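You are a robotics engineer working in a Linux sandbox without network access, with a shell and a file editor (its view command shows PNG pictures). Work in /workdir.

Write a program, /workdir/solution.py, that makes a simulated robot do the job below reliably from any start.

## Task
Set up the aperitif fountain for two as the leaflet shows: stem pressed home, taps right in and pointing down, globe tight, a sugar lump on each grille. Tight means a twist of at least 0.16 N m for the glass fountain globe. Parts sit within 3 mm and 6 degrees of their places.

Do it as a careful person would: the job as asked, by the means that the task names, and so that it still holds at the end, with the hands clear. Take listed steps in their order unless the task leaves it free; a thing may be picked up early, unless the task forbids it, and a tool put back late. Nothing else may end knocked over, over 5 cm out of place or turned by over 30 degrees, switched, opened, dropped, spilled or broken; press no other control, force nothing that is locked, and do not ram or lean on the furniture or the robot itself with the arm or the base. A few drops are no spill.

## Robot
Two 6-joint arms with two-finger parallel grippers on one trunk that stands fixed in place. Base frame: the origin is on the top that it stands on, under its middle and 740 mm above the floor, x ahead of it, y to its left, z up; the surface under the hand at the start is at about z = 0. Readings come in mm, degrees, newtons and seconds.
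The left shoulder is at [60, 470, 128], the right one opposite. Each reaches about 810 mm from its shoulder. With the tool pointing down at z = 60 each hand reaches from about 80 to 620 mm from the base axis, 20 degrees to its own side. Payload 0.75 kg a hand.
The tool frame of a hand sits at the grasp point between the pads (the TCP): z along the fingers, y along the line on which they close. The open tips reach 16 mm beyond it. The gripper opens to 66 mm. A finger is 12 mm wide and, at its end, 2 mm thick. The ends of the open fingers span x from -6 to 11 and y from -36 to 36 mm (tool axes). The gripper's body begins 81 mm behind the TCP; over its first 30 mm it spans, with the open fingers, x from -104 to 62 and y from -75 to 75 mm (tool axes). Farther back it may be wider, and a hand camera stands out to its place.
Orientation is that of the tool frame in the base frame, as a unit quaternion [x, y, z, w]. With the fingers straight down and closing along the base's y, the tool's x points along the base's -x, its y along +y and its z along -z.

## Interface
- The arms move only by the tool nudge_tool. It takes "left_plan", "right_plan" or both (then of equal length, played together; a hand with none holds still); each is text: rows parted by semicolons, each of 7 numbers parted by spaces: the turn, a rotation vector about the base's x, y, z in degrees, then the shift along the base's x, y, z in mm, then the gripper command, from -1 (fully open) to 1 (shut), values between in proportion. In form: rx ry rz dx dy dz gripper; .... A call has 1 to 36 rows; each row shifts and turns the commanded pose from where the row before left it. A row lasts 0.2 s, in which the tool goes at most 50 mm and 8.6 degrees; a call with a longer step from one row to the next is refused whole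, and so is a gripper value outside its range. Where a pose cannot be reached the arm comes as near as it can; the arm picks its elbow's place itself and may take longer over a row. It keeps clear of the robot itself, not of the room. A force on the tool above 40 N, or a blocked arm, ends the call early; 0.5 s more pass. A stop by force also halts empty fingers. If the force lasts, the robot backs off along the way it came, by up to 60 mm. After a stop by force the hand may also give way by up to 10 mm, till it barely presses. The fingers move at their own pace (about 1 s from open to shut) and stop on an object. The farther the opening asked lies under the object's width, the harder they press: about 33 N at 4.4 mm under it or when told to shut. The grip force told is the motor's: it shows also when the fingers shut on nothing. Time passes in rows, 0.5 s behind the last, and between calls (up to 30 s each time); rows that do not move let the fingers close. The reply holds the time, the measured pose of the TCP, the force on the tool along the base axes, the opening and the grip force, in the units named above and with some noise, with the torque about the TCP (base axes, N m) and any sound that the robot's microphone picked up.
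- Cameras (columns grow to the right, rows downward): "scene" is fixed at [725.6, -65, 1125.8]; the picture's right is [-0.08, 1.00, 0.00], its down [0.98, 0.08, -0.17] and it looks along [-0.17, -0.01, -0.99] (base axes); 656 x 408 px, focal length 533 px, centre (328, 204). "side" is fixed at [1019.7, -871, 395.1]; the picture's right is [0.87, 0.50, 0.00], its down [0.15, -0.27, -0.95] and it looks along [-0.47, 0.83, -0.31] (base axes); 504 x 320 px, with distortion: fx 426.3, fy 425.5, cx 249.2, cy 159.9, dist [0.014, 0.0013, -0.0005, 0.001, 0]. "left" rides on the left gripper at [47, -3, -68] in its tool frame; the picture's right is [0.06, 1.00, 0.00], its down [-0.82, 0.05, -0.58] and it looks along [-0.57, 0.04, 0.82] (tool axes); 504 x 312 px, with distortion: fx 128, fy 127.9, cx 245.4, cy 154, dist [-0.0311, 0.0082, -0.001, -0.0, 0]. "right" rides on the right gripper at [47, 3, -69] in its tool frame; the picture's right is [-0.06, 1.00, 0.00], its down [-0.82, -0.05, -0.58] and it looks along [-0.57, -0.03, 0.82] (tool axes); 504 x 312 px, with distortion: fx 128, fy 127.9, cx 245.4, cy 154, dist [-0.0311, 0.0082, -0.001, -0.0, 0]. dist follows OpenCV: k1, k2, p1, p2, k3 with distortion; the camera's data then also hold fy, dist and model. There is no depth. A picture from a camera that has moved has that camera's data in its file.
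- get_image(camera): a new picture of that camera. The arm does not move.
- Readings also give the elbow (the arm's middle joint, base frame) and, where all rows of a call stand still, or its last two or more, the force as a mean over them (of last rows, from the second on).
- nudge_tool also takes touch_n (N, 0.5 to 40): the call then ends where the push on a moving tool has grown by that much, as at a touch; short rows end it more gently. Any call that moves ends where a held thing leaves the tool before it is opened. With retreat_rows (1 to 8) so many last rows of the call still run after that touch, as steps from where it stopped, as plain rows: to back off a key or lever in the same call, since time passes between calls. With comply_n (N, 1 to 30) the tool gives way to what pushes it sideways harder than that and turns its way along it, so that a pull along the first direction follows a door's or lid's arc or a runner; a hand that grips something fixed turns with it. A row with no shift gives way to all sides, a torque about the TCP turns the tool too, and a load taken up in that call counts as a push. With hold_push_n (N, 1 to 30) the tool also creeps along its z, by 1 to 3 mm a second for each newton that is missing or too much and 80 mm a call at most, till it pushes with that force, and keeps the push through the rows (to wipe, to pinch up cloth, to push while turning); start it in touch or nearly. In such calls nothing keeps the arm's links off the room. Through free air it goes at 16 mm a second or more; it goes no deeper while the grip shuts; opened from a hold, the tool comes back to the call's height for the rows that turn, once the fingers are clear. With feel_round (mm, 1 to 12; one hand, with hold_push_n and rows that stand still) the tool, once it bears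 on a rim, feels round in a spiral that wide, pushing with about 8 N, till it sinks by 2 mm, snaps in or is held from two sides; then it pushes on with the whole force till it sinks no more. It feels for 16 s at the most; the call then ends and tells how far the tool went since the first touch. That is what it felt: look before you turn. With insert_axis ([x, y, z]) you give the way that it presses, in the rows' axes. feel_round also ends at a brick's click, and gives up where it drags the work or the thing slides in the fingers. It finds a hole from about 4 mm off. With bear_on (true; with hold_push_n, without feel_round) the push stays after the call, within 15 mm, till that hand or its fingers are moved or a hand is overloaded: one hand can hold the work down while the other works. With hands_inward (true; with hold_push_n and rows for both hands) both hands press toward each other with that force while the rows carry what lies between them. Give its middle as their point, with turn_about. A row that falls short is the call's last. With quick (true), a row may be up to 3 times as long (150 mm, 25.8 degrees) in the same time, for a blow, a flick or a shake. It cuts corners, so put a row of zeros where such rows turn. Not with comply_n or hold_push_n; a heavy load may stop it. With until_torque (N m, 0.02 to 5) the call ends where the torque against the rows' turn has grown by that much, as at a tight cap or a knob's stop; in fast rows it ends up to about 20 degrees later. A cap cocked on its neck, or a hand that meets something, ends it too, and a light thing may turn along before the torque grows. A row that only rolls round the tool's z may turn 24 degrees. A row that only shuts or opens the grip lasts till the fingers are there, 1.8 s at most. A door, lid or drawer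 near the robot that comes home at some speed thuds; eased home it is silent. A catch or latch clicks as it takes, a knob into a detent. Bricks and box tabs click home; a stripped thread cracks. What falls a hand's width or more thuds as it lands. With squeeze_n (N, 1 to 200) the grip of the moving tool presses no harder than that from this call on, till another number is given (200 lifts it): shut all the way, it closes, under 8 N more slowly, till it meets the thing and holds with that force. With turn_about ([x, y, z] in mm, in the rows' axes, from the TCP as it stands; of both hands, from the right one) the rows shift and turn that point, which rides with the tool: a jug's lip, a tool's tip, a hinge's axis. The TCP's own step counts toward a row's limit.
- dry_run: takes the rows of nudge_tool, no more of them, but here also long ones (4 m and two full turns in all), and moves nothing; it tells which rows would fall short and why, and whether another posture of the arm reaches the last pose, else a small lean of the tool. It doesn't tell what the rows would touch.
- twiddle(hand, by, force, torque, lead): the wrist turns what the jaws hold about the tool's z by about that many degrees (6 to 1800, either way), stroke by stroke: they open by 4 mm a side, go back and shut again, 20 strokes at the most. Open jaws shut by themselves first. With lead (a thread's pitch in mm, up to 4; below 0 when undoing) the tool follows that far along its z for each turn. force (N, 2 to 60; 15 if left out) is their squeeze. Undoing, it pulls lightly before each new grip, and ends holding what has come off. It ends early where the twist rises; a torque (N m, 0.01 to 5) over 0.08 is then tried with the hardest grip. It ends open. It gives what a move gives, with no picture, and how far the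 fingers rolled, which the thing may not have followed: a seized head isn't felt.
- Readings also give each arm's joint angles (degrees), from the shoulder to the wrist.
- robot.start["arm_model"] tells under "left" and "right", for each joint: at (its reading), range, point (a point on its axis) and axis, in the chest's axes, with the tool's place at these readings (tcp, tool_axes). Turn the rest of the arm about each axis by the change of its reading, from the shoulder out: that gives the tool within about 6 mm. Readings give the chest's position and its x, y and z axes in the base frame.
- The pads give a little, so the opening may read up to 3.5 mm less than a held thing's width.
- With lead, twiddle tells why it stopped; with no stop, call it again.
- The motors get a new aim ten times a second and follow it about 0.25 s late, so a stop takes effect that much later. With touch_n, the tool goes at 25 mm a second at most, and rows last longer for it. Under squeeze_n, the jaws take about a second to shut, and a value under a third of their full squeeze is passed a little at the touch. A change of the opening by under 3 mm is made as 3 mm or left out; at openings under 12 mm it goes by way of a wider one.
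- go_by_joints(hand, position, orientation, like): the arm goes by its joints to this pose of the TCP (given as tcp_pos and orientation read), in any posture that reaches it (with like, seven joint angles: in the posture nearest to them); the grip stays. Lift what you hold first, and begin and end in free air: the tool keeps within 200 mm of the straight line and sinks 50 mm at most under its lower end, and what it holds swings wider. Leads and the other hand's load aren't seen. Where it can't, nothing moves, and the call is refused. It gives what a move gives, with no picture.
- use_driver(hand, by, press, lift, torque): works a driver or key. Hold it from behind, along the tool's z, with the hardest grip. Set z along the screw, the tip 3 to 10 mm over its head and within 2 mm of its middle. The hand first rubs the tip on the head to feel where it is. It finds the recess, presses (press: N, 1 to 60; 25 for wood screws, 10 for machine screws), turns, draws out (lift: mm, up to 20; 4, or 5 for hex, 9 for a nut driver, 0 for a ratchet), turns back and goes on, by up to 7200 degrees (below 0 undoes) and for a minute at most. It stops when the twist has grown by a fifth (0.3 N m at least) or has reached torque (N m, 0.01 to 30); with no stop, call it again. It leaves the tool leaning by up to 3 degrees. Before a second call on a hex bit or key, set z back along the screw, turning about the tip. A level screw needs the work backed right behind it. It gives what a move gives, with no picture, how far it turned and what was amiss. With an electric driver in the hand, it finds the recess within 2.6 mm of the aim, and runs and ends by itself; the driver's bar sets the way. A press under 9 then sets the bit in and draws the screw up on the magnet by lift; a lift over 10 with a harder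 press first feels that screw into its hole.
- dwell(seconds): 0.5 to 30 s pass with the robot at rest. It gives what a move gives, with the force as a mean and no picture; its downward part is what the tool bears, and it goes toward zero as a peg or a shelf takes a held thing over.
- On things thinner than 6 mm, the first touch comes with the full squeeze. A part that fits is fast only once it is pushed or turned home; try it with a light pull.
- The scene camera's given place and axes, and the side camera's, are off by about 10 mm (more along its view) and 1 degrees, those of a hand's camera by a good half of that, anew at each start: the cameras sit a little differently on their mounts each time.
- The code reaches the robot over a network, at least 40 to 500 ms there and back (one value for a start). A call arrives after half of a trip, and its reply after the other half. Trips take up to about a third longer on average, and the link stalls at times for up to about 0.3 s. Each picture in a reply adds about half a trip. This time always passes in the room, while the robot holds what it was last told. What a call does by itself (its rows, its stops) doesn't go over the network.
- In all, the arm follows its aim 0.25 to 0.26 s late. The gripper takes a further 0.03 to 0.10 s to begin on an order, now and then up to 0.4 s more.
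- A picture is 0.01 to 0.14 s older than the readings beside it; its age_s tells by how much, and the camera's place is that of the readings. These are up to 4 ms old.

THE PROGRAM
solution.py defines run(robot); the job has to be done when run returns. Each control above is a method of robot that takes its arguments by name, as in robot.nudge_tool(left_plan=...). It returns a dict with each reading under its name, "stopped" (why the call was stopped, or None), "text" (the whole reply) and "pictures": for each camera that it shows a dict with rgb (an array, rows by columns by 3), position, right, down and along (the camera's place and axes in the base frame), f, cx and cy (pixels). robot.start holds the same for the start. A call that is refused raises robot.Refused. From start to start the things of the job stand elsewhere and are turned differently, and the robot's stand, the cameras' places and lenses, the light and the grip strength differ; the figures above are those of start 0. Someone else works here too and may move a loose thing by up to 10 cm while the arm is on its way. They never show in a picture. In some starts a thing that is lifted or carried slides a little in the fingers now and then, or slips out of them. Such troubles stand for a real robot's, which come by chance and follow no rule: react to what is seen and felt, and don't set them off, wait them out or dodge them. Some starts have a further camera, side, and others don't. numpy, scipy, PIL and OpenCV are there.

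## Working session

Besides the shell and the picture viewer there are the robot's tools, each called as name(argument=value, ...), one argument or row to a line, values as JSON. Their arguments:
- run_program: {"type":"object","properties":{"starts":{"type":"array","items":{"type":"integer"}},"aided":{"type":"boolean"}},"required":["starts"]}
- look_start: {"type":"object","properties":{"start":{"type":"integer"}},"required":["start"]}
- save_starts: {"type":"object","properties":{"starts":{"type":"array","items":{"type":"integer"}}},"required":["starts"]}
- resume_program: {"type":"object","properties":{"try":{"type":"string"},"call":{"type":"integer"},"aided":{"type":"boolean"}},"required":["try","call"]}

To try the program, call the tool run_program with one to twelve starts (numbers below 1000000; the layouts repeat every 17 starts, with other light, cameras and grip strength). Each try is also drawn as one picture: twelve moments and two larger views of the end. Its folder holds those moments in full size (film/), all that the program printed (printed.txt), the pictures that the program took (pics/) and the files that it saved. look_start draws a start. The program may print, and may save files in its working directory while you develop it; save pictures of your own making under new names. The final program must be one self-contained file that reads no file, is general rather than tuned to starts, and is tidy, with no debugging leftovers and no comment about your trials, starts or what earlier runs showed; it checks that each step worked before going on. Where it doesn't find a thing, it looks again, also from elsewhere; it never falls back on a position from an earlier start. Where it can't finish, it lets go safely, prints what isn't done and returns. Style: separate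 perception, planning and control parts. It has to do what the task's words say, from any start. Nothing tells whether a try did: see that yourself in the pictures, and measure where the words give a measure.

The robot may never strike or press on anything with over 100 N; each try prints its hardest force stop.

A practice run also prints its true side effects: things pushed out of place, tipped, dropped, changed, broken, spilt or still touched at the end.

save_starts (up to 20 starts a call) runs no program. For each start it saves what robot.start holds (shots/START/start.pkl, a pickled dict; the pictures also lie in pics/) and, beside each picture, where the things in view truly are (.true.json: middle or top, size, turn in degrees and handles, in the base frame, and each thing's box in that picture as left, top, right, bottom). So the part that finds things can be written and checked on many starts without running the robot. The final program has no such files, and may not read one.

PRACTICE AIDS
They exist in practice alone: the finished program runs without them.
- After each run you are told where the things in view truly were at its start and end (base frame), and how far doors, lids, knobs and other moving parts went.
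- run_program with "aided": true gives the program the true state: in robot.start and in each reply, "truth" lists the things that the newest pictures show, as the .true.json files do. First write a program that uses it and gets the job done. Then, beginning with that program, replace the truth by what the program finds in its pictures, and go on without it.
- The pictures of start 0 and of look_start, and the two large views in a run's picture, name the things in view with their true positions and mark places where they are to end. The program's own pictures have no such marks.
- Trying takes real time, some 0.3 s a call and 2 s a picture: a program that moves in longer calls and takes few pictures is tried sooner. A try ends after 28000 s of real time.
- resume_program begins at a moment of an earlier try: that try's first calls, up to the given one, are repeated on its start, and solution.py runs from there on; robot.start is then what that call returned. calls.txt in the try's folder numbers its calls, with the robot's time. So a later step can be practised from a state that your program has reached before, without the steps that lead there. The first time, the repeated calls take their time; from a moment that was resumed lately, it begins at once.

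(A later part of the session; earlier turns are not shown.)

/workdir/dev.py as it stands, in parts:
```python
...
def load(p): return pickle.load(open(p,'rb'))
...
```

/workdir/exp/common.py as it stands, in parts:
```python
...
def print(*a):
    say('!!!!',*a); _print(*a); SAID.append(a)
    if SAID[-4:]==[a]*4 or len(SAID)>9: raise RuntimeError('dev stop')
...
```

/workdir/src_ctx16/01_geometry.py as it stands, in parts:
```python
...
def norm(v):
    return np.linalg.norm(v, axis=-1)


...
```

```bash
cd /workdir && cat exp/common.py | cut -c1-220
```

```text
import pickle,time,traceback,os,io
np.set_printoptions(precision=2,suppress=True,linewidth=200)
def things_of(e): return e['truth'] if isinstance(e['truth'],list) else e['truth']['things']
KINDS={k.name:k for k in (PLINTH,LEAFLET,STEM,GLASS,GRILLE,LUMP,TAP,KEY,GLOBE,*BOARDS)}
BY_WORD=dict(stem=STEM,glass=GLASS,grille=GRILLE,lump=LUMP,tap=TAP,key=KEY,globe=GLOBE)
OUT=[]
def say(*a):
    s=' '.join(('%.2f'%x if isinstance(x,(float,np.floating)) else str(x)) for x in a)
    open('trace.txt','a').write(s+'\n')
class Spy:
    """dev wrapper: counts and logs calls"""
    def __init__(s,robot): s.r=robot; s.start=robot.start; s.Refused=robot.Refused; s.n=0; s.log=[]; s.truth=None
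    def __getattr__(s,name):
        def call(**k):
            r=getattr(s.r,name)(**k); s.n+=1
            if 'truth' in r and name=='get_image': s.truth=things_of(r)
            s.log.append((s.n,name,k,{a:b for a,b in r.items() if a not in('pictures',)}))
            if name!='get_image':
                extra=[l for l in r['text'].split('\n') if not l.startswith(('left_','right_','t:','chest'))]
                extra=[l for l in extra if l.strip()]
                extra=[l for l in extra if 'joints allow' not in l and 'stops so far' not in l]
                if extra or r.get('stopped'): say('  #',s.n,extra)
            return r
        return call
class Pk(pickle.Pickler):
    def persistent_id(s,o):
        if isinstance(o,Spy): return 'robot'
        if isinstance(o,Kind) and o.name in KINDS: return 'k'+o.name
        if isinstance(o,Shape):
            for k in KINDS.values():
                if o is k.shape: return 's'+k.name
        if isinstance(o,type) and o.__name__ in globals() and globals()[o.__name__] is o and o.__module__==Kind.__module__: return 'c'+o.__name__
    def reducer_override(s,o):
        if type(o).__module__==Kind.__module__ and not isinstance(o,type) and hasattr(o,'__dict__') and not callable(o):
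            return object.__new__,(type(o),),{k:v for k,v in o.__dict__.items() if k not in('prepare','place_plinth','tints','standout','colours','greenery','hues')}
        return NotImplemented
def unpk(f,robot):
    class U(pickle.Unpickler):
        def persistent_load(s,i):
            return robot if i=='robot' else KINDS[i[1:]] if i[0]=='k' else KINDS[i[1:]].shape if i[0]=='s' else globals()[i[1:]]
    r=U(open(f,'rb') if isinstance(f,str) else f).load()
    for o in r:
        for q in (o,getattr(o,'room',None)):
            if isinstance(q,Room): q.__dict__.setdefault('failed_grips',[])
        for st in getattr(o,'seats',[]): st.__dict__.setdefault('snapped',st.kind is STEM and st.done)
    return r
def checkpoint(w,tag,*more):
    os.makedirs('ck',exist_ok=True); Pk(open('ck/%04d_%s.pkl'%(w.robot.n,tag),'wb')).dump((w.robot.n,w,*more)); say('== checkpoint',w.robot.n,tag)
def overlay(room,P,n):
    os.makedirs('ov',exist_ok=True); k=2.4
    im=cv2.resize(np.clip(P.rgb[...,::-1],0,255).astype(np.uint8),None,fx=k,fy=k,interpolation=cv2.INTER_CUBIC)
    P.pose=room.cameras[P.camera].pose()
    for b in room.bodies:
        if b.known and b.kind is not LEAFLET:
            for p in Edges(P,b.shape,b.pose(),room.blockers(P.camera,b),spacing=3).pixels:
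                cv2.circle(im,(int(((p[0]+.5)*k-.5)*16),int(((p[1]+.5)*k-.5)*16)),14,(0,255,0) if b.seen() else (0,0,255) if b.match else (255,0,255),-1,cv2.LINE_AA,4)
    cv2.imwrite('ov/%04d_%s.jpg'%(n,P.camera),im,[1,80])
def snapshot(w,P):
    import zlib
    os.makedirs('st',exist_ok=True); f=io.BytesIO(); Q=copy.copy(P); Q.rgb=P.rgb.astype(np.uint8)
    Pk(f).dump((w.room,Q,w.robot.truth)); open('st/%04d_%s.z'%(w.robot.n,P.camera),'wb').write(zlib.compress(f.getvalue(),1))
def unsnap(fn):
    import zlib
    room,P,truth=unpk(io.BytesIO(zlib.decompress(open(fn,'rb').read())),None); P.matches={}; P.rgb=P.rgb.astype(np.float32)
    return room,P,truth
def look(w,camera,bodies=None):
    t=time.time(); P=w.photograph(camera); snapshot(w,P); w.room.see(P,bodies)
    say('  look',w.robot.n,camera,' '.join('%s:%.2f'%(b.kind.name.split()[-1],b.match) for b in w.room.bodies if b.match is not None and b.known),'(%.1fs)'%(time.time()-t))
    overlay(w.room,P,w.robot.n); return P
Scout.look=look
def traced(cls,name,fn):
    f=getattr(cls,name)
    def g(*a,**k):
        r=f(*a,**k)
        try: fn(r,*a,**k)
        except Exception as e: say('LOGERR',name,repr(e))
        return r
    setattr(cls,name,g)
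def state(h):
    r=h.reply; s=h.side
    return 'F',np.array(r[s+'_contact_force']),'T',np.array(r[s+'_ft_torque']),'gap',h.tool.gap,'sur',h.command-h.linkage.joints-h.leads(h.linkage.joints).mean(0)
traced(Hand,'glide',lambda r,h,goal,*a,**k:say('    glide',h.robot.n,h.side[0],'miss',difference(h.tool.pose(),goal).round(1),'push',float(norm(h.push)),*state(h)))
traced(Hand,'settle',lambda r,h,goal,*a,**k:say('    settle',h.robot.n,h.side[0],'%.1f'%r,difference(h.tool.pose(),goal).round(1)))
traced(Hand,'travel',lambda r,h,goal,*a,**k:say('    travel',h.robot.n,h.side[0],'q',h.linkage.joints.round(0),'miss',difference(h.tool.pose(),goal).round(1) if goal.ndim>1 else ''))
traced(Hand,'set_jaws',lambda r,h,*a,**k:say('    jaws',h.robot.n,a,'gap',h.tool.gap,'grip',h.reply[h.side+'_gripper_force']))
def true_of(w,part):
    c=[t for t in w.robot.truth or [] if 'size' in t and not t['name'].startswith('board') and t['name'].split()[-1]==part.kind.name.split()[-1]]
    if not c: return 'no truth'
    t=min(c,key=lambda t:norm(t['centre']-part.middle())); return t['centre'],t['yaw'],t['tilt'],'est',part.middle(),float(heading(part.pose()[:3,0])),float(angle_between(part.pose()[:3,2],Z))
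def rel(part,seat): return difference(inverse(seat.pose())@part.pose()@shift(FITS[part.kind].tip),shift(FITS[part.kind].tip))
def nm(k): return k.name.split()[-1]
def before(cls,name,fn):
    f=getattr(cls,name)
    def g(*a,**k):
        fn(*a,**k); return f(*a,**k)
    setattr(cls,name,g)
def timed(name):
    f=globals()[name]
    def g(*a,**k):
        t=time.process_time(); r=f(*a,**k); t=time.process_time()-t
        if t>4: say('    slow',name,'%.0fs'%t)
        return r
    globals()[name]=g
for _n in ('plan_pairing','plan_detour','plan_plinth','plan_view','plan_stroke','fit_lying','fit_held','plan_laying_down'): timed(_n)
before(Job,'advance',lambda w:checkpoint(w,'next'))
before(Job,'recover',lambda w:checkpoint(w,'recover'))
traced(Scout,'survey',lambda r,w:[say('survey',b.kind.name,b.known,*true_of(w,b)) for b in w.room.bodies if b.kind not in BOARDS])
traced(Scout,'fit',lambda r,w,part,views,**k:say('  fit',w.robot.n,nm(part.kind),r,part.match,*true_of(w,part)))
traced(Job,'choose',lambda r,w,seats:say('choose',nm(r[0].kind),r[2].side,'cost',r[2].cost,'width',r[2].width,*(['tilt',float(angle_between((r[2].goal@r[2].grip)[:3,2],-Z)),'xup',float((r[2].goal@r[2].grip)[2,0])] if r[2
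before(Worker,'drag',lambda w,tr:say('drag',tr.side,tr.cost,difference(tr.goal,w.plinth.pose())[[0,1,5]]))
traced(Worker,'drag',lambda r,w,tr:say('dragged',difference(tr.goal,w.plinth.pose())[[0,1,5]],*true_of(w,w.plinth)))
traced(Worker,'lift',lambda r,w,part,tr:say('lifted',w.robot.n,nm(part.kind),difference(inverse(part.local),tr.grip).round(1),part.match,*true_of(w,part)))
traced(Worker,'measure',lambda r,w,hand,part,*a:say('  measured',w.robot.n,*true_of(w,part)))
traced(Hand,'press',lambda r,h,*a,**k:say('  pressed',h.robot.n,'left',r,'push',float(norm(h.push)),h.heard))
traced(Worker,'insert',lambda r,w,hand,part,seat:say('inside',w.robot.n,rel(part,seat)))
traced(Worker,'press_home',lambda r,w,hand,part,seat:say('home',w.robot.n,rel(part,seat),seat.snapped))
traced(Worker,'put_down',lambda r,w,hand,part,*a:say('put down',w.robot.n,*true_of(w,part)))
traced(Job,'confirm',lambda r,w,seat,*a:say('CONFIRM',w.robot.n,nm(seat.kind),seat.done,*([rel(seat.part,seat).round(1),*true_of(w,seat.part)[:3],'plinth',*true_of(w,w.plinth)[:2]] if seat.part else [])))
traced(Worker,'stroke',lambda r,w,hand,seat,*a:say('stroke',w.robot.n,r[0],'gap',hand.tool.gap,'h',float(seat.height(w.room.of_kind(GLOBE)[0])),*true_of(w,w.room.of_kind(GLOBE)[0])[:2],*true_of(w,w.plinth)[:2]))
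_refit=Worker.refit_held
def refit_held(w,hand,part,pictures):
    a=part.local; _refit(w,hand,part,pictures)
    if part.local is not a: say('  REFIT',w.robot.n,nm(part.kind),difference(part.local@shift(part.shape.middle),a@shift(part.shape.middle)).round(1))
Worker.refit_held=refit_held
traced(Worker,'centre',lambda r,w,hand,part,seat,*a:say('centred',w.robot.n,rel(part,seat)))
traced(Job,'review',lambda r,w:say('REVIEW',w.robot.n,*['%s%s'%(nm(s.kind),rel(s.part,s).round(1)) for s in w.seats if s.part]))
_print=print
SAID=[]
def print(*a):
    say('!!!!',*a); _print(*a); SAID.append(a)
    if SAID[-4:]==[a]*4 or len(SAID)>9: raise RuntimeError('dev stop')
def run(robot):
    spy=Spy(robot); t=time.time()
    try:
        if robot.start['t']>0:
            spy.n,w=unpk(open('/workdir/exp/resume.txt').read().split()[0],spy); w.room.read(robot.start)
            w.__dict__.setdefault('drags',9); w.__dict__.setdefault('reviewed',False)
            for h in w.hands.values(): h.__dict__.setdefault('roll',np.zeros(3))
            for st in w.seats: st.__dict__.setdefault('unscrewed',FITS[st.kind].thread)
            if 'recover' in open('/workdir/exp/resume.txt').read(): w.recover()
        else: w=Job(spy)
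        main(w)
        say('END',[nm(s.kind) for s in w.seats if not s.done],'calls',spy.n,'real %.0f cpu %.0f'%(time.time()-t,time.process_time()))
    except Exception as e:
        say(traceback.format_exc())
        if "dev stop" not in str(e): _print(traceback.format_exc()[-250:])
    pickle.dump(spy.log,open('log.pkl','wb'))
def main(w): w.run()
```

```bash
cd /workdir && cat q6.py; python3 q6.py 038.122 left 300 352 | cut -c1-200
```

```text
exec(open('/workdir/dev.py').read())
run,side,a,b=sys.argv[1],sys.argv[2],int(sys.argv[3]),int(sys.argv[4])
L=pickle.load(open('runs/%s_start%s/log.pkl'%tuple(run.split('.')),'rb'))
cmd=None
for n,name,k,r in L:
    if name=='get_image': continue
    T=tcp_read(r,side)
    if name=='go_by_joints' and k['hand']==side:
        cmd=shift(k['position']); cmd[:3,:3]=Rotation.from_quat(k['orientation']).as_matrix()
    elif side+'_plan' in k and cmd is not None:
        rows=np.array([[float(x) for x in row.split()] for row in k[side+'_plan'].split(';')])
        for row in rows: cmd=nudged(cmd,np.concatenate([row[3:6],row[:3]]))
    if r['stopped']: cmd=T
    if a<=n<=b and (side+'_plan' in k or k.get('hand')==side or r['stopped']):
        print(n,name[:5],len(rows),'actual-cmd',difference(T,cmd).round(1),'q',np.delete(r[side+'_joint angles'],2).round(),'F',r[side+'_contact_force'],r['stopped'] or '',[l for l in r['text'].split('\n') if not l.startswith(('left_','right_','t:','chest')) and 'joints allow' not in l and 'stops so' not in l])
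300 nudge 5 actual-cmd [ -5.1  -3.  -30.5  -0.7   3.5  -0.6] q [ -6.  43.  58.  19.  86. 132.] F [-0.4, 0.1, -3.5]  []
302 nudge 29 actual-cmd [ -0.6  -0.4 -12.2   1.5   0.7  -0.1] q [52. 39. 48. -2. 99. 16.] F [-1.3, 0.8, -0.7]  []
304 nudge 10 actual-cmd [ -0.3  -1.7 -23.    2.1   1.6  -0.1] q [52. 36. 54. -2. 93. 17.] F [4.9, -6.4, 0.8]  []
310 nudge 10 actual-cmd [ -2.   -2.7 -20.1   1.8   1.3  -0. ] q [52. 34. 58. -2. 89. 16.] F [3.2, -4.4, 1.1]  []
311 nudge 5 actual-cmd [ -2.6  -0.9 -19.4   2.    1.3   0.1] q [52. 34. 58. -2. 89. 16.] F [-2.5, 3.8, -2.1]  []
312 nudge 5 actual-cmd [ -1.7  -1.7 -15.7   1.6   0.9   0.1] q [52. 34. 58. -2. 89. 16.] F [2.3, -4.0, 1.2]  []
313 nudge 5 actual-cmd [ -1.5  -2.  -15.1   1.5   0.9   0.2] q [52. 34. 58. -2. 89. 16.] F [-0.6, 0.5, 0.1]  []
314 nudge 4 actual-cmd [ -1.5  -1.6 -16.1   1.6   0.9   0.2] q [52. 34. 58. -2. 89. 16.] F [-1.5, 0.5, -0.8]  []
315 nudge 4 actual-cmd [ -1.   -2.1 -24.3   2.5   1.7  -0.1] q [52. 34. 59. -2. 88. 16.] F [4.7, -6.7, 0.9]  []
316 nudge 3 actual-cmd [  0.3  -1.3 -24.6   2.3   1.5  -0.4] q [52. 34. 60. -2. 88. 16.] F [5.3, -6.4, 0.7]  []
317 nudge 2 actual-cmd [ -1.1  -0.4 -16.8   1.5   1.   -0.1] q [52. 34. 60. -2. 88. 16.] F [0.5, -0.8, -0.1]  []
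320 nudge 18 actual-cmd [ -2.5  -1.5 -11.6   1.4   0.8  -0.2] q [52. 39. 51. -1. 96. 14.] F [-0.4, -0.2, 0.9]  []
321 nudge 5 actual-cmd [ -2.1  -2.  -10.9   1.4   0.8  -0.4] q [52. 39. 51. -1. 96. 15.] F [1.9, -0.7, 1.6]  []
322 nudge 5 actual-cmd [ -1.1  -1.4 -14.    1.5   0.7  -0.1] q [52. 39. 52. -1. 95. 14.] F [-3.1, 3.1, -0.8]  []
323 nudge 4 actual-cmd [ -0.7  -1.1 -14.    1.4   0.8  -0.4] q [52. 39. 52. -1. 96. 14.] F [0.1, 1.6, -0.9]  []
324 nudge 4 actual-cmd [ -1.6  -1.9 -14.3   1.4   0.8  -0.5] q [52. 39. 52. -1. 95. 15.] F [2.5, -4.2, 2.0]  []
327 nudge 35 actual-cmd [ -1.4  -2.1 -10.9   1.    0.5  -0.1] q [ 51.  49.  33.   1. 114.  13.] F [2.6, -3.4, 1.4]  []
328 nudge 14 actual-cmd [-0.  -0.4 -8.7  0.9  0.6 -0.3] q [ 51.  53.  26.   0. 118.  14.] F [-2.6, 3.2, -0.6]  []
329 nudge 5 actual-cmd [ 0.2 -0.5 -9.5  1.2  0.8 -0.2] q [ 51.  53.  26.   1. 118.  14.] F [-5.4, 6.6, -2.4]  []
330 nudge 5 actual-cmd [ -0.5  -0.7 -11.    1.    0.9  -0.4] q [ 51.  53.  27.   0. 117.  14.] F [2.7, -3.2, 5.4]  []
331 nudge 8 actual-cmd [-0.  -2.3 -9.8  0.8  0.5 -0.3] q [ 51.  54.  24.   1. 119.  14.] F [-1.0, 0.7, -1.0]  []
334 nudge 15 actual-cmd [ -2.   -1.3 -10.2   1.3   0.7  -0.4] q [ 51.  59.  15.   1. 124.  13.] F [-2.4, 2.5, 0.1]  []
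335 nudge 7 actual-cmd [ 1.  -0.9 -1.2 -0.  -0.4 -0.1] q [ 51.  59.  13.   1. 125.  14.] F [-1.3, 0.5, 6.5]  []
336 nudge 7 actual-cmd [ -0.4   0.1 -21.    2.1   1.4  -0.1] q [ 51.  61.  14.   1. 125.  14.] F [0.8, -0.8, -0.2]  []
337 nudge 7 actual-cmd [-0.7 -1.1 -9.8  0.9  0.6 -0.1] q [ 51.  59.  13.   1. 125.  14.] F [-1.0, 1.3, -0.4]  []
338 nudge 6 actual-cmd [  0.   -0.1 -11.3   1.2   0.7  -0.1] q [ 51.  60.  13.   1. 125.  14.] F [-1.0, 2.2, 0.7]  []
341 nudge 21 actual-cmd [ -0.8  -1.3 -12.7   1.4   1.1  -0.3] q [ 52.  60.  15.  -1. 126.  18.] F [1.0, -1.7, 0.8]  []
342 nudge 36 actual-cmd [-2.3 -4.5  3.  -0.7 -0.1 -0.7] q [ 52.  51.  31.  -0. 118.  18.] F [5.2, -9.4, 17.3]  []
343 nudge 7 actual-cmd [-2.2 -4.7 -1.8 -0.2  0.3 -0.7] q [ 52.  50.  33.  -0. 117.  18.] F [5.8, -9.1, 15.2]  []
344 nudge 36 actual-cmd [-3.4 -3.3  2.3 -1.5 -0.2 -0.9] q [ 52.  56.  22.  -1. 125.  18.] F [2.2, -5.7, 16.4]  []
345 nudge 23 actual-cmd [-5.5 -2.2  1.4 -0.5  0.3 -0.9] q [ 52.  53.  29.  -1. 125.  18.] F [-5.8, 4.8, 6.9]  []
346 nudge 36 actual-cmd [-5.2 -2.3  4.9 -1.1  0.  -0.8] q [ 52.  55.  24.  -0. 126.  18.] F [-6.3, 5.1, 11.6]  []
347 nudge 24 actual-cmd [-5.2 -3.5  3.7 -1.2  0.1 -1. ] q [ 52.  50.  34.  -0. 121.  18.] F [3.6, -7.5, 19.7]  []
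348 nudge 36 actual-cmd [-6.  -1.8  6.5 -1.7 -0.2 -1. ] q [ 52.  55.  25.  -1. 126.  18.] F [-3.0, -0.9, 14.3]  []
349 nudge 21 actual-cmd [-6.1 -2.8  3.7 -1.3  0.2 -1.3] q [ 52.  53.  29.  -1. 124.  18.] F [1.8, -5.7, 19.6]  []
350 nudge 2 actual-cmd [-3.  -1.5 -7.3 -0.1  0.7 -0.3] q [ 52.  52.  31.  -0. 123.  18.] F [4.5, -6.8, 11.8]  []
351 nudge 2 actual-cmd [-4.  -1.6 -8.8  0.5  0.8 -0.4] q [ 52.  51.  32.  -0. 122.  18.] F [3.0, -7.1, 11.9]  []
```

```bash
cd /workdir && cat > endchk.py <<'E'
import pickle,glob,sys,numpy as np
def wrap(a,p=180): return (a+p/2)%p-p/2
for run in sorted(sum([glob.glob('runs/%s_start*'%r) for r in sys.argv[1:]],[])):
    try: L=pickle.load(open(run+'/log.pkl','rb'))
    except Exception: continue
    last={}
    for n,name,k,r in L:
        if name=='get_image' and 'truth' in r:
            th=r['truth'] if isinstance(r['truth'],list) else r['truth']['things']
            names={t['name'] for t in th}
            p=[t for t in th if t['name'].endswith('plinth') and 'size' in t]
            if not p: continue
            p=p[0]; a=np.radians(p['yaw']); R=np.array([[np.cos(a),np.sin(a)],[-np.sin(a),np.cos(a)]])
            for t in th:
                if 'size' in t and not t['name'].startswith('board') and not t['name'].endswith('plinth'):
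                    xy=R@(np.array(t['centre'][:2])-p['centre'][:2])
                    last[t['name'].split()[-1],int(xy[0]>0) if t['name'].split()[-1] not in('stem','globe') else 0,abs(abs(xy[0])-55)<30 and abs(xy[1])<10 or np.hypot(*xy)<10]=(xy,t['centre'][2],wrap(t['yaw']-p['yaw']),t['tilt'],n)
    out=[]
    for kind,x0,z0 in (('stem',0,104),('glass',70,61),('grille',70,103),('lump',70,110),('tap',42,159),('key',70,176),('globe',0,228)):
        for (k,s,ok),(xy,z,yaw,tilt,n) in sorted(last.items()):
            if k==kind and ok:
                d=np.array([abs(xy[0])-x0,xy[1],z-z0]); e=np.linalg.norm(d); y=yaw if kind in('stem','lump','tap','key') else 0
                out.append('%s %.1f/%d/%d%s'%(kind[:2] if kind!='globe' else 'GB',e,y,tilt,'!' if e>2.7 or abs(y)>4 or tilt>4 else ''))
    print(run[5:].replace('_start','.'),' '.join(out))
E
python3 endchk.py 037 038; ls runs/038_start122
```

```text
037.104 st 0.0/0/0 gl 1.3/0/0 gl 1.3/0/0 gr 1.3/0/0 gr 0.4/0/0 lu 1.3/-1/0 lu 0.4/0/0 ta 0.6/0/2 ta 0.9/1/2 ke 0.4/-2/2 ke 1.0/0/2 GB 1.4/0/0
037.108 st 0.0/-1/0 gl 1.1/0/0 gl 1.3/0/0 gr 0.4/0/0 gr 0.7/0/0 lu 0.4/0/0 lu 1.9/0/0 ta 1.3/-1/2 ta 1.3/-1/2 ke 2.0/-1/2 ke 2.0/-1/2 GB 1.4/0/0
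037.109 st 0.0/-1/0 gl 0.3/0/0 gl 1.4/0/0 gr 0.3/0/0 gr 1.2/0/0 lu 2.5/1/0 lu 0.8/0/0 ta 0.7/0/2 ta 0.7/-2/2 ke 0.8/3/2 ke 2.0/-2/2 GB 2.2/0/0
037.110 st 0.0/0/0 gl 1.3/0/0 gl 0.4/0/0 gr 1.3/0/0 gr 0.6/0/0 lu 2.2/2/0 lu 1.0/0/0 ta 1.0/-1/2 ta 1.3/2/2 ke 1.8/-1/2 ke 2.9/4/2! GB 1.4/0/0
037.111 st 0.0/0/0 gl 0.6/0/0 gl 1.6/0/0 gr 0.6/0/0 gr 2.6/0/0 lu 0.6/0/0 lu 1.5/0/0 ta 1.1/1/2 ta 0.1/0/2 ke 1.6/-2/2
037.112 st 0.0/0/0 gl 1.0/0/0 gl 0.4/0/0 gr 0.8/0/0 gr 0.8/0/0 lu 1.8/1/0 lu 2.1/1/0 ta 0.6/0/2 ta 0.7/-1/2 ke 0.8/-1/2 ke 0.8/-3/2 GB 1.4/0/0
037.113 st 0.0/0/0 gl 0.6/0/0 gl 0.7/0/0 gr 0.8/0/0 gr 0.8/0/0 lu 0.8/0/0 lu 17.0/0/2! ta 1.3/-1/2 ta 0.8/1/2 ke 1.5/1/2 ke 1.7/1/2
037.114 st 0.0/0/0 gl 0.7/0/0 gl 0.9/0/0 gr 0.7/0/0 gr 0.8/0/0 lu 1.7/-1/0 lu 1.6/-1/0 ta 1.0/-1/2
037.115 st 0.0/0/0 gl 0.4/0/0 gl 1.0/0/0 gr 0.6/0/0 gr 0.4/0/0 lu 1.9/1/0 lu 1.0/-1/0 ta 1.6/2/2 ta 0.6/-1/2 ke 2.0/1/2 ke 0.6/0/2 GB 2.0/0/0
037.116 st 0.0/-2/0 gl 1.1/0/0 gl 0.6/0/0 gr 1.1/0/0 gr 1.1/0/0 lu 1.0/-1/0 lu 0.4/-1/0 ta 2.2/-4/2 ta 2.2/-3/2 ke 3.9/2/3!
037.117 st 0.0/-1/0 gl 0.8/0/0 gl 1.2/0/0 gr 0.8/0/0 gr 0.9/0/0 lu 1.8/1/0 lu 0.8/0/0 ta 0.1/1/2 ta 0.9/-2/2 ke 1.6/-1/2 ke 2.9/0/2! GB 2.2/0/0
037.118 st 0.0/0/0 gl 1.3/0/0 gl 0.8/0/0 gr 1.3/0/0 gr 1.0/0/0 lu 1.3/0/0 lu 1.0/-1/0 ta 0.6/1/2 ta 0.8/0/2 ke 0.8/-2/2 ke 1.9/0/2 GB 1.4/0/0
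038.108 st 0.0/0/0 gl 1.1/0/0 gl 0.2/0/0 gr 0.8/0/0 gr 1.1/0/0 lu 0.2/0/0 lu 1.8/-1/0 ta 1.3/-1/2 ta 1.3/-2/2 ke 2.4/-2/2 ke 2.1/0/2 GB 2.0/0/0
038.111 st 0.0/0/0 gl 1.1/0/0 gl 0.6/0/0 gr 0.4/0/0 gr 1.6/0/0 lu 0.9/-1/0 lu 0.4/-1/0 ta 0.3/1/2 ta 1.0/1/2 ke 1.6/1/2 ke 1.1/0/2 GB 1.0/0/0
038.113 st 0.0/0/0 gl 0.7/0/0 gl 0.7/0/0 gr 0.8/0/0 gr 0.6/0/0 lu 2.6/0/0 lu 1.6/-1/180! ta 0.3/-1/2 ta 0.8/2/2 ke 1.5/-1/2 ke 1.7/0/2 GB 1.0/0/0
038.114 st 0.0/2/0 gl 0.2/0/0 gl 0.9/0/0 gr 0.2/0/0 gr 2.0/0/0 lu 1.2/0/0 lu 1.9/0/0 ta 1.2/1/2 ta 1.9/3/2 ke 1.5/4/2 ke 3.6/3/2! GB 1.4/0/0
038.116 st 0.0/-2/0 gl 1.1/0/0 gl 0.6/0/0 gr 0.6/0/0 gr 0.6/0/0 lu 1.3/-1/0 lu 2.0/0/0 ta 2.2/-3/2 ta 2.2/-4/2 ke 3.9/-2/2! ke 4.9/-7/2! GB 1.4/0/0
038.118 st 0.0/0/0 gl 1.1/0/0 gl 0.6/0/0 gr 2.0/0/0 gr 1.3/0/0 lu 2.0/1/0 lu 1.3/1/0 ta 0.5/1/2 ta 1.0/-1/2 ke 1.0/4/2 ke 1.2/0/2 GB 2.0/0/0
038.119 st 0.0/2/0 gl 0.4/0/0 gl 1.3/0/0 gr 0.9/0/0 gr 1.8/0/0 lu 1.9/-1/0 lu 0.9/0/0 ta 1.2/1/2 ta 0.6/0/2 ke 1.8/-1/2 ke 0.7/0/2 GB 1.4/0/0
038.120 st 0.0/2/0 gl 0.9/0/0 gl 0.8/0/0 gr 0.2/0/0 gr 0.8/0/0 lu 0.2/1/0 lu 0.9/0/0 ta 1.0/1/2 ta 1.9/3/2 ke 1.2/-5/2! ke 4.0/-1/2! GB 2.0/0/0
038.121 st 0.0/0/0 gl 0.8/0/0 gl 1.5/0/0 gr 1.0/0/0 gr 0.5/0/0 lu 1.3/1/0 lu 0.5/1/0 ta 1.3/-1/2 ta 0.8/0/2 ke 2.3/-2/2 ke 1.3/0/2 GB 36.3/0/18!
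038.122 st 0.0/1/0 gl 0.2/0/0 gl 1.2/0/0 gr 0.2/0/0 gr 0.2/0/0 lu 1.2/1/0 lu 0.9/1/0 ta 0.6/0/2 ta 1.4/2/2 ke 1.2/2/2 ke 3.7/1/2! GB 1.0/0/0
038.123 st 0.0/1/0 gl 1.3/0/0 gl 2.0/0/0 gr 2.1/0/0 gr 2.0/0/0 lu 2.1/1/0 lu 2.3/0/0 ta 1.4/3/2 ta 0.8/1/2 ke 4.1/3/2! ke 2.0/1/2 GB 1.0/0/0
038.124 st 0.0/-1/0 gl 1.2/0/0 gl 1.3/0/0 gr 0.4/0/0 gr 1.3/0/0 lu 1.0/0/0 lu 4.1/-2/0! ta 1.4/-2/2 ta 0.5/1/2 ke 2.0/1/2 ke 0.6/-17/2! GB 6.2/0/0!
calls.txt
ck
film
film.png
log.pkl
ov
pics
printed.txt
solution.py
st
trace.txt
```

```bash
cd /workdir && grep -n -E " (3[4-7][0-9]) " runs/038_start121/trace.txt | grep -v "look\|glide" | sed 's/  */ /g' | cut -c1-170 | tail -24; sed -n 1,116p src/04_parts2.py | cut -c1-200
```

```text
415:lifted 341 lump [ 0.4 0.3 -0.1 -0.7 3.4 -0.3] 0.70 [607.0, 391.0, 56.0] 90.00 1 est [606.12 393.2 56.38] -88.90 3.97
416: travel 342 l q [ 30. 48. 38. 36. 81. 105.] miss [ 1.9 0.4 -2.6 0.2 0.2 0.1]
419: travel 345 r q [ 27. 35. 73. 73. 57. -125.] miss 
422: REFIT 347 lump [-0.8 0.1 2.5 0.3 8.2 -0.1]
423: measured 347 [521.0, 62.0, 127.0] 76.00 4 est [521.17 62.23 123.99] -101.03 7.75
424: settle 349 l 0.9 [ 0.3 0.3 1.6 -0.7 -0.8 0.3]
427: measured 351 [521.0, 62.0, 123.0] 76.00 12 est [520.96 62.77 119.61] -101.19 1.62
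428: settle 356 l 2.4 [-0.7 -1.4 -7. 0.1 0.5 0.3]
429: pressed 356 left -2.98 push 0.00 
432: measured 359 [520.0, 61.0, 111.0] 77.00 3 est [520.19 61.85 110.18] -101.13 1.39
433: settle 364 l 1.6 [-0.7 -0.4 5.6 -0.2 -0.2 0.1]
436: measured 366 [519.0, 63.0, 119.0] 76.00 1 est [519.65 63.59 117.86] -102.27 0.91
437: settle 370 l 0.5 [ 0.4 -0.1 1.4 0.4 0.4 -0.4]
440: REFIT 372 lump [-0.6 0. 1. 0.3 2.9 -0.1]
441: measured 372 [520.0, 62.0, 110.0] 77.00 2 est [520.56 63.88 111.72] -101.43 3.27
442:centred 372 [-0.14 -0.25 1.37 0.39 -3.25 0.1 ]
443:inside 372 [-0.14 -0.25 1.37 0.39 -3.25 0.1 ]
444: jaws 374 (26.6,) gap 26.60 grip 0.00
445: travel 375 r q [ -0. -20. 101. -0. 90. 0.] miss 
447:== checkpoint 375 recover
448: travel 378 l q [ 0. -20. 101. -0. 90. 1.] miss 
450:== checkpoint 379 next


SLAB, SOCKET_TOP, RING_X, BOARD_TOP = 19.5, 38.0, 70.0, 8.0
HEAD_END, HEAD_TOP, TAP_HEIGHT, BARREL_X = 22.0, 155.8, 144.0, 48.0


def plinth_shape():
    shape = Shape(2.0).prism(rounded(250, 120, (45, 29)), 0, SLAB).box(33.8, 27.4, SLAB, SOCKET_TOP)
    shape.mouth(rectangle(21, 15), shift(Z * SOCKET_TOP))
    for side in (1, -1):
        shape.turned([(0, SLAB), (28.8, SLAB), (28.1, 24.4), (0, 24.4)], shift(X * side * RING_X))
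        shape.mouth(circle(25.1, 40), shift([side * RING_X, 0, 24.4]))
    return shape


def board_shape(side):
    """The board for the stem (side 1) or for the globe (side -1) with the holders on it."""
    shape = Shape(3.0).box(290, 270, 0, BOARD_TOP).box(9.5, 19.6, BOARD_TOP, 29, shift([-36.7 * side, -25, 0]))
    for x in (20, 90):
        shape.turned([(11, BOARD_TOP), (11, 22), (0, 22)], shift([x * side, -25, 0]))
    if side > 0:
        return shape.box(34, 28, BOARD_TOP, 21.5, shift([-30, 70, 0]))
    return shape.turned([(26, BOARD_TOP), (26, 13.7), (0, 13.7)], shift(65 * Y))


def leaflet_shape():
    """The leaning card, from the middle of its lower edge; x points out of its face."""
    shape = Shape(8.0, bevels=apply(turn(Y, -27), SPOKES)).box(4, 420, 0, 297, turn(Y, -27) @ shift(-2 * X))
    return shape.solid([(x, y, z) for y in (-210, 210) for x, z in ((-5, 0), (-140, 262), (-195, 0))], opaque=False)


def stem_shape():
    shape = Shape(1.5).box(20, 13.4, 2, 18.2).box(2 * HEAD_END, 24.8, 132.2, HEAD_TOP)
    shape.turned([(0, 18.2), (17, 18.2), (17, 22.4), (7.5, 30.3), (8, 40), (12.4, 55.2), (7.15, 86.6),
                  (7.25, 100), (7.05, 117.5), (12, 132.2)]).turned([(5, HEAD_TOP), (5, 167), (0, 167)])
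    for side in (1, -1):
        shape.mouth(rectangle(11.7, 11.7), frame([side * HEAD_END, 0, TAP_HEIGHT], side * X, Z))
    return shape


def glass_shape():
    """Its tint changes at the edge of the foot, in the bowl's wall, round the bowl's bottom, and at both edges of the brim."""
    shape = Shape(1.5, shade=1, glassy=True)
    shape.turned([(0, 0), (24, 0), (24, 4), (9.4, 14.8), (20.3, 30), (25.8, 61), (25.9, 82), (0, 82)], opaque=False)
    shape.surface([(0, 0), (24, 0), (24, 4), (8, 15.5)]).surface([(8, 15.5), (17.6, 30.5), (23.2, 61), (24, 72), (25.3, 82)])
    return shape.surface([(9.3, 23.9), (8.3, 22), (9.3, 20.1)]).surface([(25.9, 81.9), (25.9, 82), (23.5, 82), (23.5, 81.9)])


def grille_shape():
    shape = Shape(1.5).turned([(0, 0), (20, 0), (20, 7), (29.2, 7), (29.2, 10)])
    return shape.wall(27.8, 29.2, 10, 16, opaque=False).surface([(29.2, 10), (29.2, 16), (27.8, 16)])


def tap_shape():
    """From the face of its collar, with x along the pipe."""
    pipe, barrel = frame(np.zeros(3), X, Y), shift(X * BARREL_X)
    shape = Shape(1.0).box(10, 10, -17.3, 0, pipe).turned([(0, 0), (8.8, 0), (8.8, 2.2), (5.65, 2.2), (5.65, 39)], pipe)
    shape.turned([(0, -20.7), (3, -20.7), (4.7, -8.7), (10, -8.7), (10, 12.3), (0, 12.3)], barrel)
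    return shape.mouth(circle(6, 16), barrel @ shift(12.3 * Z))


def key_shape():
    """Its thin collar is in the fingers' way, but is no help in seeing it."""
    shape = Shape(1.0).box(27, 4.2, 21, 29.5).turned([(0, 0), (2.7, 0), (4, 2), (4, 16.7), (7, 16.7), (7, 30), (0, 30)])
    return shape.solid(np.vstack([circle(8.5, 12) + z * Z for z in (15, 16.7)]), opaque=False)


def globe_shape():
    """Its foot can be seen through the glass and through the collar."""
    shape = Shape(2.0).turned([(0, 0), (19, 0), (19, 14), (0, 14)]).mouth(circle(5.5, 16), shift(14 * Z))
    shape.turned([(19, 14), (34.8, 22.7), (46.3, 36.2), (50, 51.8), (46.3, 67.5), (37, 78.7), (28, 86)], opaque=False)
    shape.turned([(0, 86), (28, 86), (28, 104), (0, 104)], opaque=False).wall(24, 27, 86, 104, opaque=True)
    return shape.mouth(circle(23.3, 40), shift(104 * Z))


@dataclasses.dataclass
class Pinch:
    """A place where the pads can shut on a thing."""
    middle: np.ndarray
    axis: np.ndarray            # along which they shut
    width: float
    cost: float = 0
    roll: tuple = (0, 0, 0)     # the axis of a round piece


def around(middle, axis, first, width, cost, angles):
    """Pinches across a round piece, with the closing axis turned from the first by some angles."""
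    return [Pinch(middle, apply(turn(axis, angle), first), width, cost, axis) for angle in angles]


HALF_TURN, ROUND = turn(Z, [0, 180]), turn(Z, np.arange(0, 360, 15))

PLINTH = Kind("plinth", plinth_shape(), "pale", 0.33, pinches=[Pinch(32 * Z, X, 33.8), Pinch(32 * Z, Y, 27.4)])
BOARDS = (Kind("stem board", board_shape(1), "blue"), Kind("globe board", board_shape(-1), "blue"))
LEAFLET = Kind("leaflet", leaflet_shape(), "pale")
STEM = Kind("stem", stem_shape(), "pale", 0.35, [Y], [X, Z], alike=HALF_TURN,
            pinches=around(101 * Z, Z, X, 14.4, 0, range(0, 180, 15)) + [Pinch(144 * Z, X, 44, 0.7), Pinch(144 * Z, Y, 24.8, 0.7)])
GLASS = Kind("glass", glass_shape(), "green", 0.22, [Z], [leaning(15), X], [Pinch(69 * Z, Y, 51.7)], ROUND)
GRILLE = Kind("grille", grille_shape(), "pale", 0.42, [Z], [leaning(17)], [Pinch(12 * Z, Y, 58.4)], ROUND)
LUMP = Kind("sugar lump", Shape(1.5).box(27, 18, -5.8, 5.8), "pale", 0.45, [Z], [Y, X],
            [Pinch(3.5 * Z, Y, 18), Pinch(3.5 * Z, X, 27, 0.2)], turn([0 * Z, X, Y, Z], 180))
TAP = Kind("tap", tap_shape(), "brass", 0.35, [Y, -Y, leaning(15)], [Z, -Z],
           around(23 * X, X, Y, 11.3, 0.2, range(0, 180, 15))
           + [pinch for angle in range(-45, 46, 15) for pinch in around([BARREL_X, 0, 1.5], Z, Y, 20, (angle / 42) ** 2, [angle])])
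KEY = Kind("key", key_shape(), "dark", 0.33, [[0.3, 1, 0], [-0.3, 1, 0]], [Z, Y, -Z], alike=HALF_TURN,
           pinches=around(24 * Z, Z, Y, 14, 0, (-15, 0, 15)) + [Pinch(25.2 * Z, X, 27, 0.3)]
           + around(8 * Z, Z, Y, 8, 2, range(0, 180, 30)) + around(4.5 * Z, Z, Y, 8, 3, range(0, 180, 30)))
GLOBE = Kind("globe", globe_shape(), "green", 0.42, [Z, leaning(55)], [leaning(103), leaning(113)], [Pinch(96 * Z, Y, 56)], ROUND)
FLAT = (PLINTH, *BOARDS)


@dataclasses.dataclass
class Fit:
    """How a kind of part is handled and goes into its seat."""
    way: np.ndarray     # out of the seat, in the part's axes
    tip: np.ndarray     # the point that goes in first
```

```bash
cd /workdir && for s in 114 116 119 120 122 123; do echo == $s; awk '/^lifted.*stem/{f=1} f{print} /^CONFIRM.*stem/{exit}' runs/038_start$s/trace.txt | grep -E "measured|settle|home|CONFIRM|pressed" | tail -8 | sed 's/  */ /g' | cut -c1-150; done
```

```text
== 114
 measured 50 [435.0, -51.0, 130.0] -26.00 0 est [451.37 -52.71 131.09] 152.54 0.33
 settle 52 l 1.2 [-1. -0.9 1.1 -0. -0.7 0.7]
 measured 54 [434.0, -54.0, 126.0] -25.00 1 est [450.99 -54.75 127.39] 153.15 0.79
 settle 58 l 0.6 [ 0.2 -0.2 1.6 -0.1 -0.1 0. ]
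 pressed 62 left 0.17 push 0.00 
 pressed 69 left 13.26 push 15.00 snap
home 69 [-0.27 -0.32 -0.74 0.06 -0.16 0.32] True
CONFIRM 74 stem True [-0. -0. -0.3 0.1 0. -0. ] [435.0, -51.0, 104.0] -26.00 0 plinth [435.0, -51.0, 19.0] 152.00
== 116
 measured 47 [503.0, 23.0, 128.0] 72.00 1 est [502.77 22.04 129.59] -106.29 0.39
 settle 50 l 0.4 [-0.5 0.6 0. -0.2 -0.3 0.3]
 measured 52 [505.0, 24.0, 124.0] 73.00 1 est [504.06 23.09 125.92] -105.62 0.54
 settle 53 l 0.6 [ 0.4 0.6 -0.7 -0.1 0.4 -0.6]
 pressed 57 left -2.35 push 1.50 
 pressed 62 left 13.82 push 15.00 snap
home 62 [ 0.8 -1.4 -0.18 -0.33 -0.02 -0.51] True
CONFIRM 68 stem True [-0.1 0. -0.1 0. 0.3 -0.2] [504.0, 22.0, 104.0] 73.00 0 plinth [504.0, 22.0, 19.0] -105.00
== 119
 measured 46 [442.0, -57.0, 128.0] -28.00 1 est [446.64 -58.24 128.59] -27.81 0.73
 settle 49 l 0.5 [ 0.2 0.3 -1.1 0. 0. -0.2]
 measured 51 [444.0, -55.0, 124.0] -27.00 0 est [448.05 -55.65 124.91] -27.42 1.00
 settle 56 l 0.9 [-0.9 0. 0. 0.2 0. 0.3]
 pressed 61 left -1.24 push 4.50 
 pressed 71 left 14.21 push 20.00 snap
home 71 [-0.3 0.6 0.21 -0.03 -0.18 0.23] True
CONFIRM 77 stem True [-0.1 0.1 -0.1 -0. 0. 0.2] [443.0, -55.0, 104.0] -26.00 0 plinth [443.0, -55.0, 19.0] -28.00
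== 120
 measured 48 [451.0, -58.0, 126.0] -28.00 1 est [449.43 -60.54 124.37] 150.62 0.99
 settle 49 l 0.7 [ 0.3 -0.4 -1.9 0.4 0.1 -0.7]
 measured 51 [452.0, -57.0, 125.0] -28.00 0 est [450.05 -58.06 125.89] 150.80 0.34
 settle 52 l 0.5 [-0.4 -0.2 -0.2 0.1 0. -0.2]
 pressed 55 left -1.28 push 0.00 
 pressed 64 left 9.60 push 25.00 snap
home 64 [-0.26 -1.46 -4.4 -0.52 -0.27 0.52] True
CONFIRM 69 stem True [ 0.1 -0. -0.2 0.1 0.1 0.2] [452.0, -59.0, 104.0] -27.00 0 plinth [452.0, -59.0, 19.0] 151.00
== 122
 measured 91 [424.0, 19.0, 125.0] -39.00 1 est [433.46 17.44 126.98] -39.64 0.25
 settle 93 l 0.5 [-0.6 0.7 -1.7 -0.3 -0.3 0. ]
 measured 95 [427.0, 21.0, 122.0] -39.00 1 est [436.01 19.49 123.61] -39.47 0.35
 settle 95 l 0.7 [-0.7 0.7 -0. -0. -0.3 -0.2]
 pressed 99 left -0.06 push 3.00 
 pressed 108 left 14.34 push 20.00 snap
home 108 [ 1.65 -1.49 0.34 0.3 -0.57 -0.14] True
CONFIRM 113 stem True [-0.1 -0.2 -0.1 0.2 -0. 0.2] [427.0, 18.0, 104.0] -38.00 0 plinth [427.0, 18.0, 19.0] -39.00
== 123
 measured 47 [470.0, 13.0, 129.0] 52.00 0 est [468.6 14.53 130.34] 49.60 0.17
 settle 47 l 1.2 [-0.3 -0.4 4.5 0.1 0. 0.4]
 measured 49 [470.0, 13.0, 129.0] 52.00 0 est [468.54 14.48 130.3 ] 49.71 0.15
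 settle 51 l 0.4 [-0.3 -0.6 -0.5 0.2 -0.1 -0.1]
 pressed 56 left -2.94 push 4.50 
 pressed 64 left 12.58 push 20.00 snap
home 64 [-2.46 2.3 -1.42 0.53 0.16 -0.75] True
CONFIRM 70 stem True [-0.3 0.3 0. 0.3 -0. -0.2] [471.0, 13.0, 104.0] 50.00 0 plinth [471.0, 13.0, 19.0] 49.00
```

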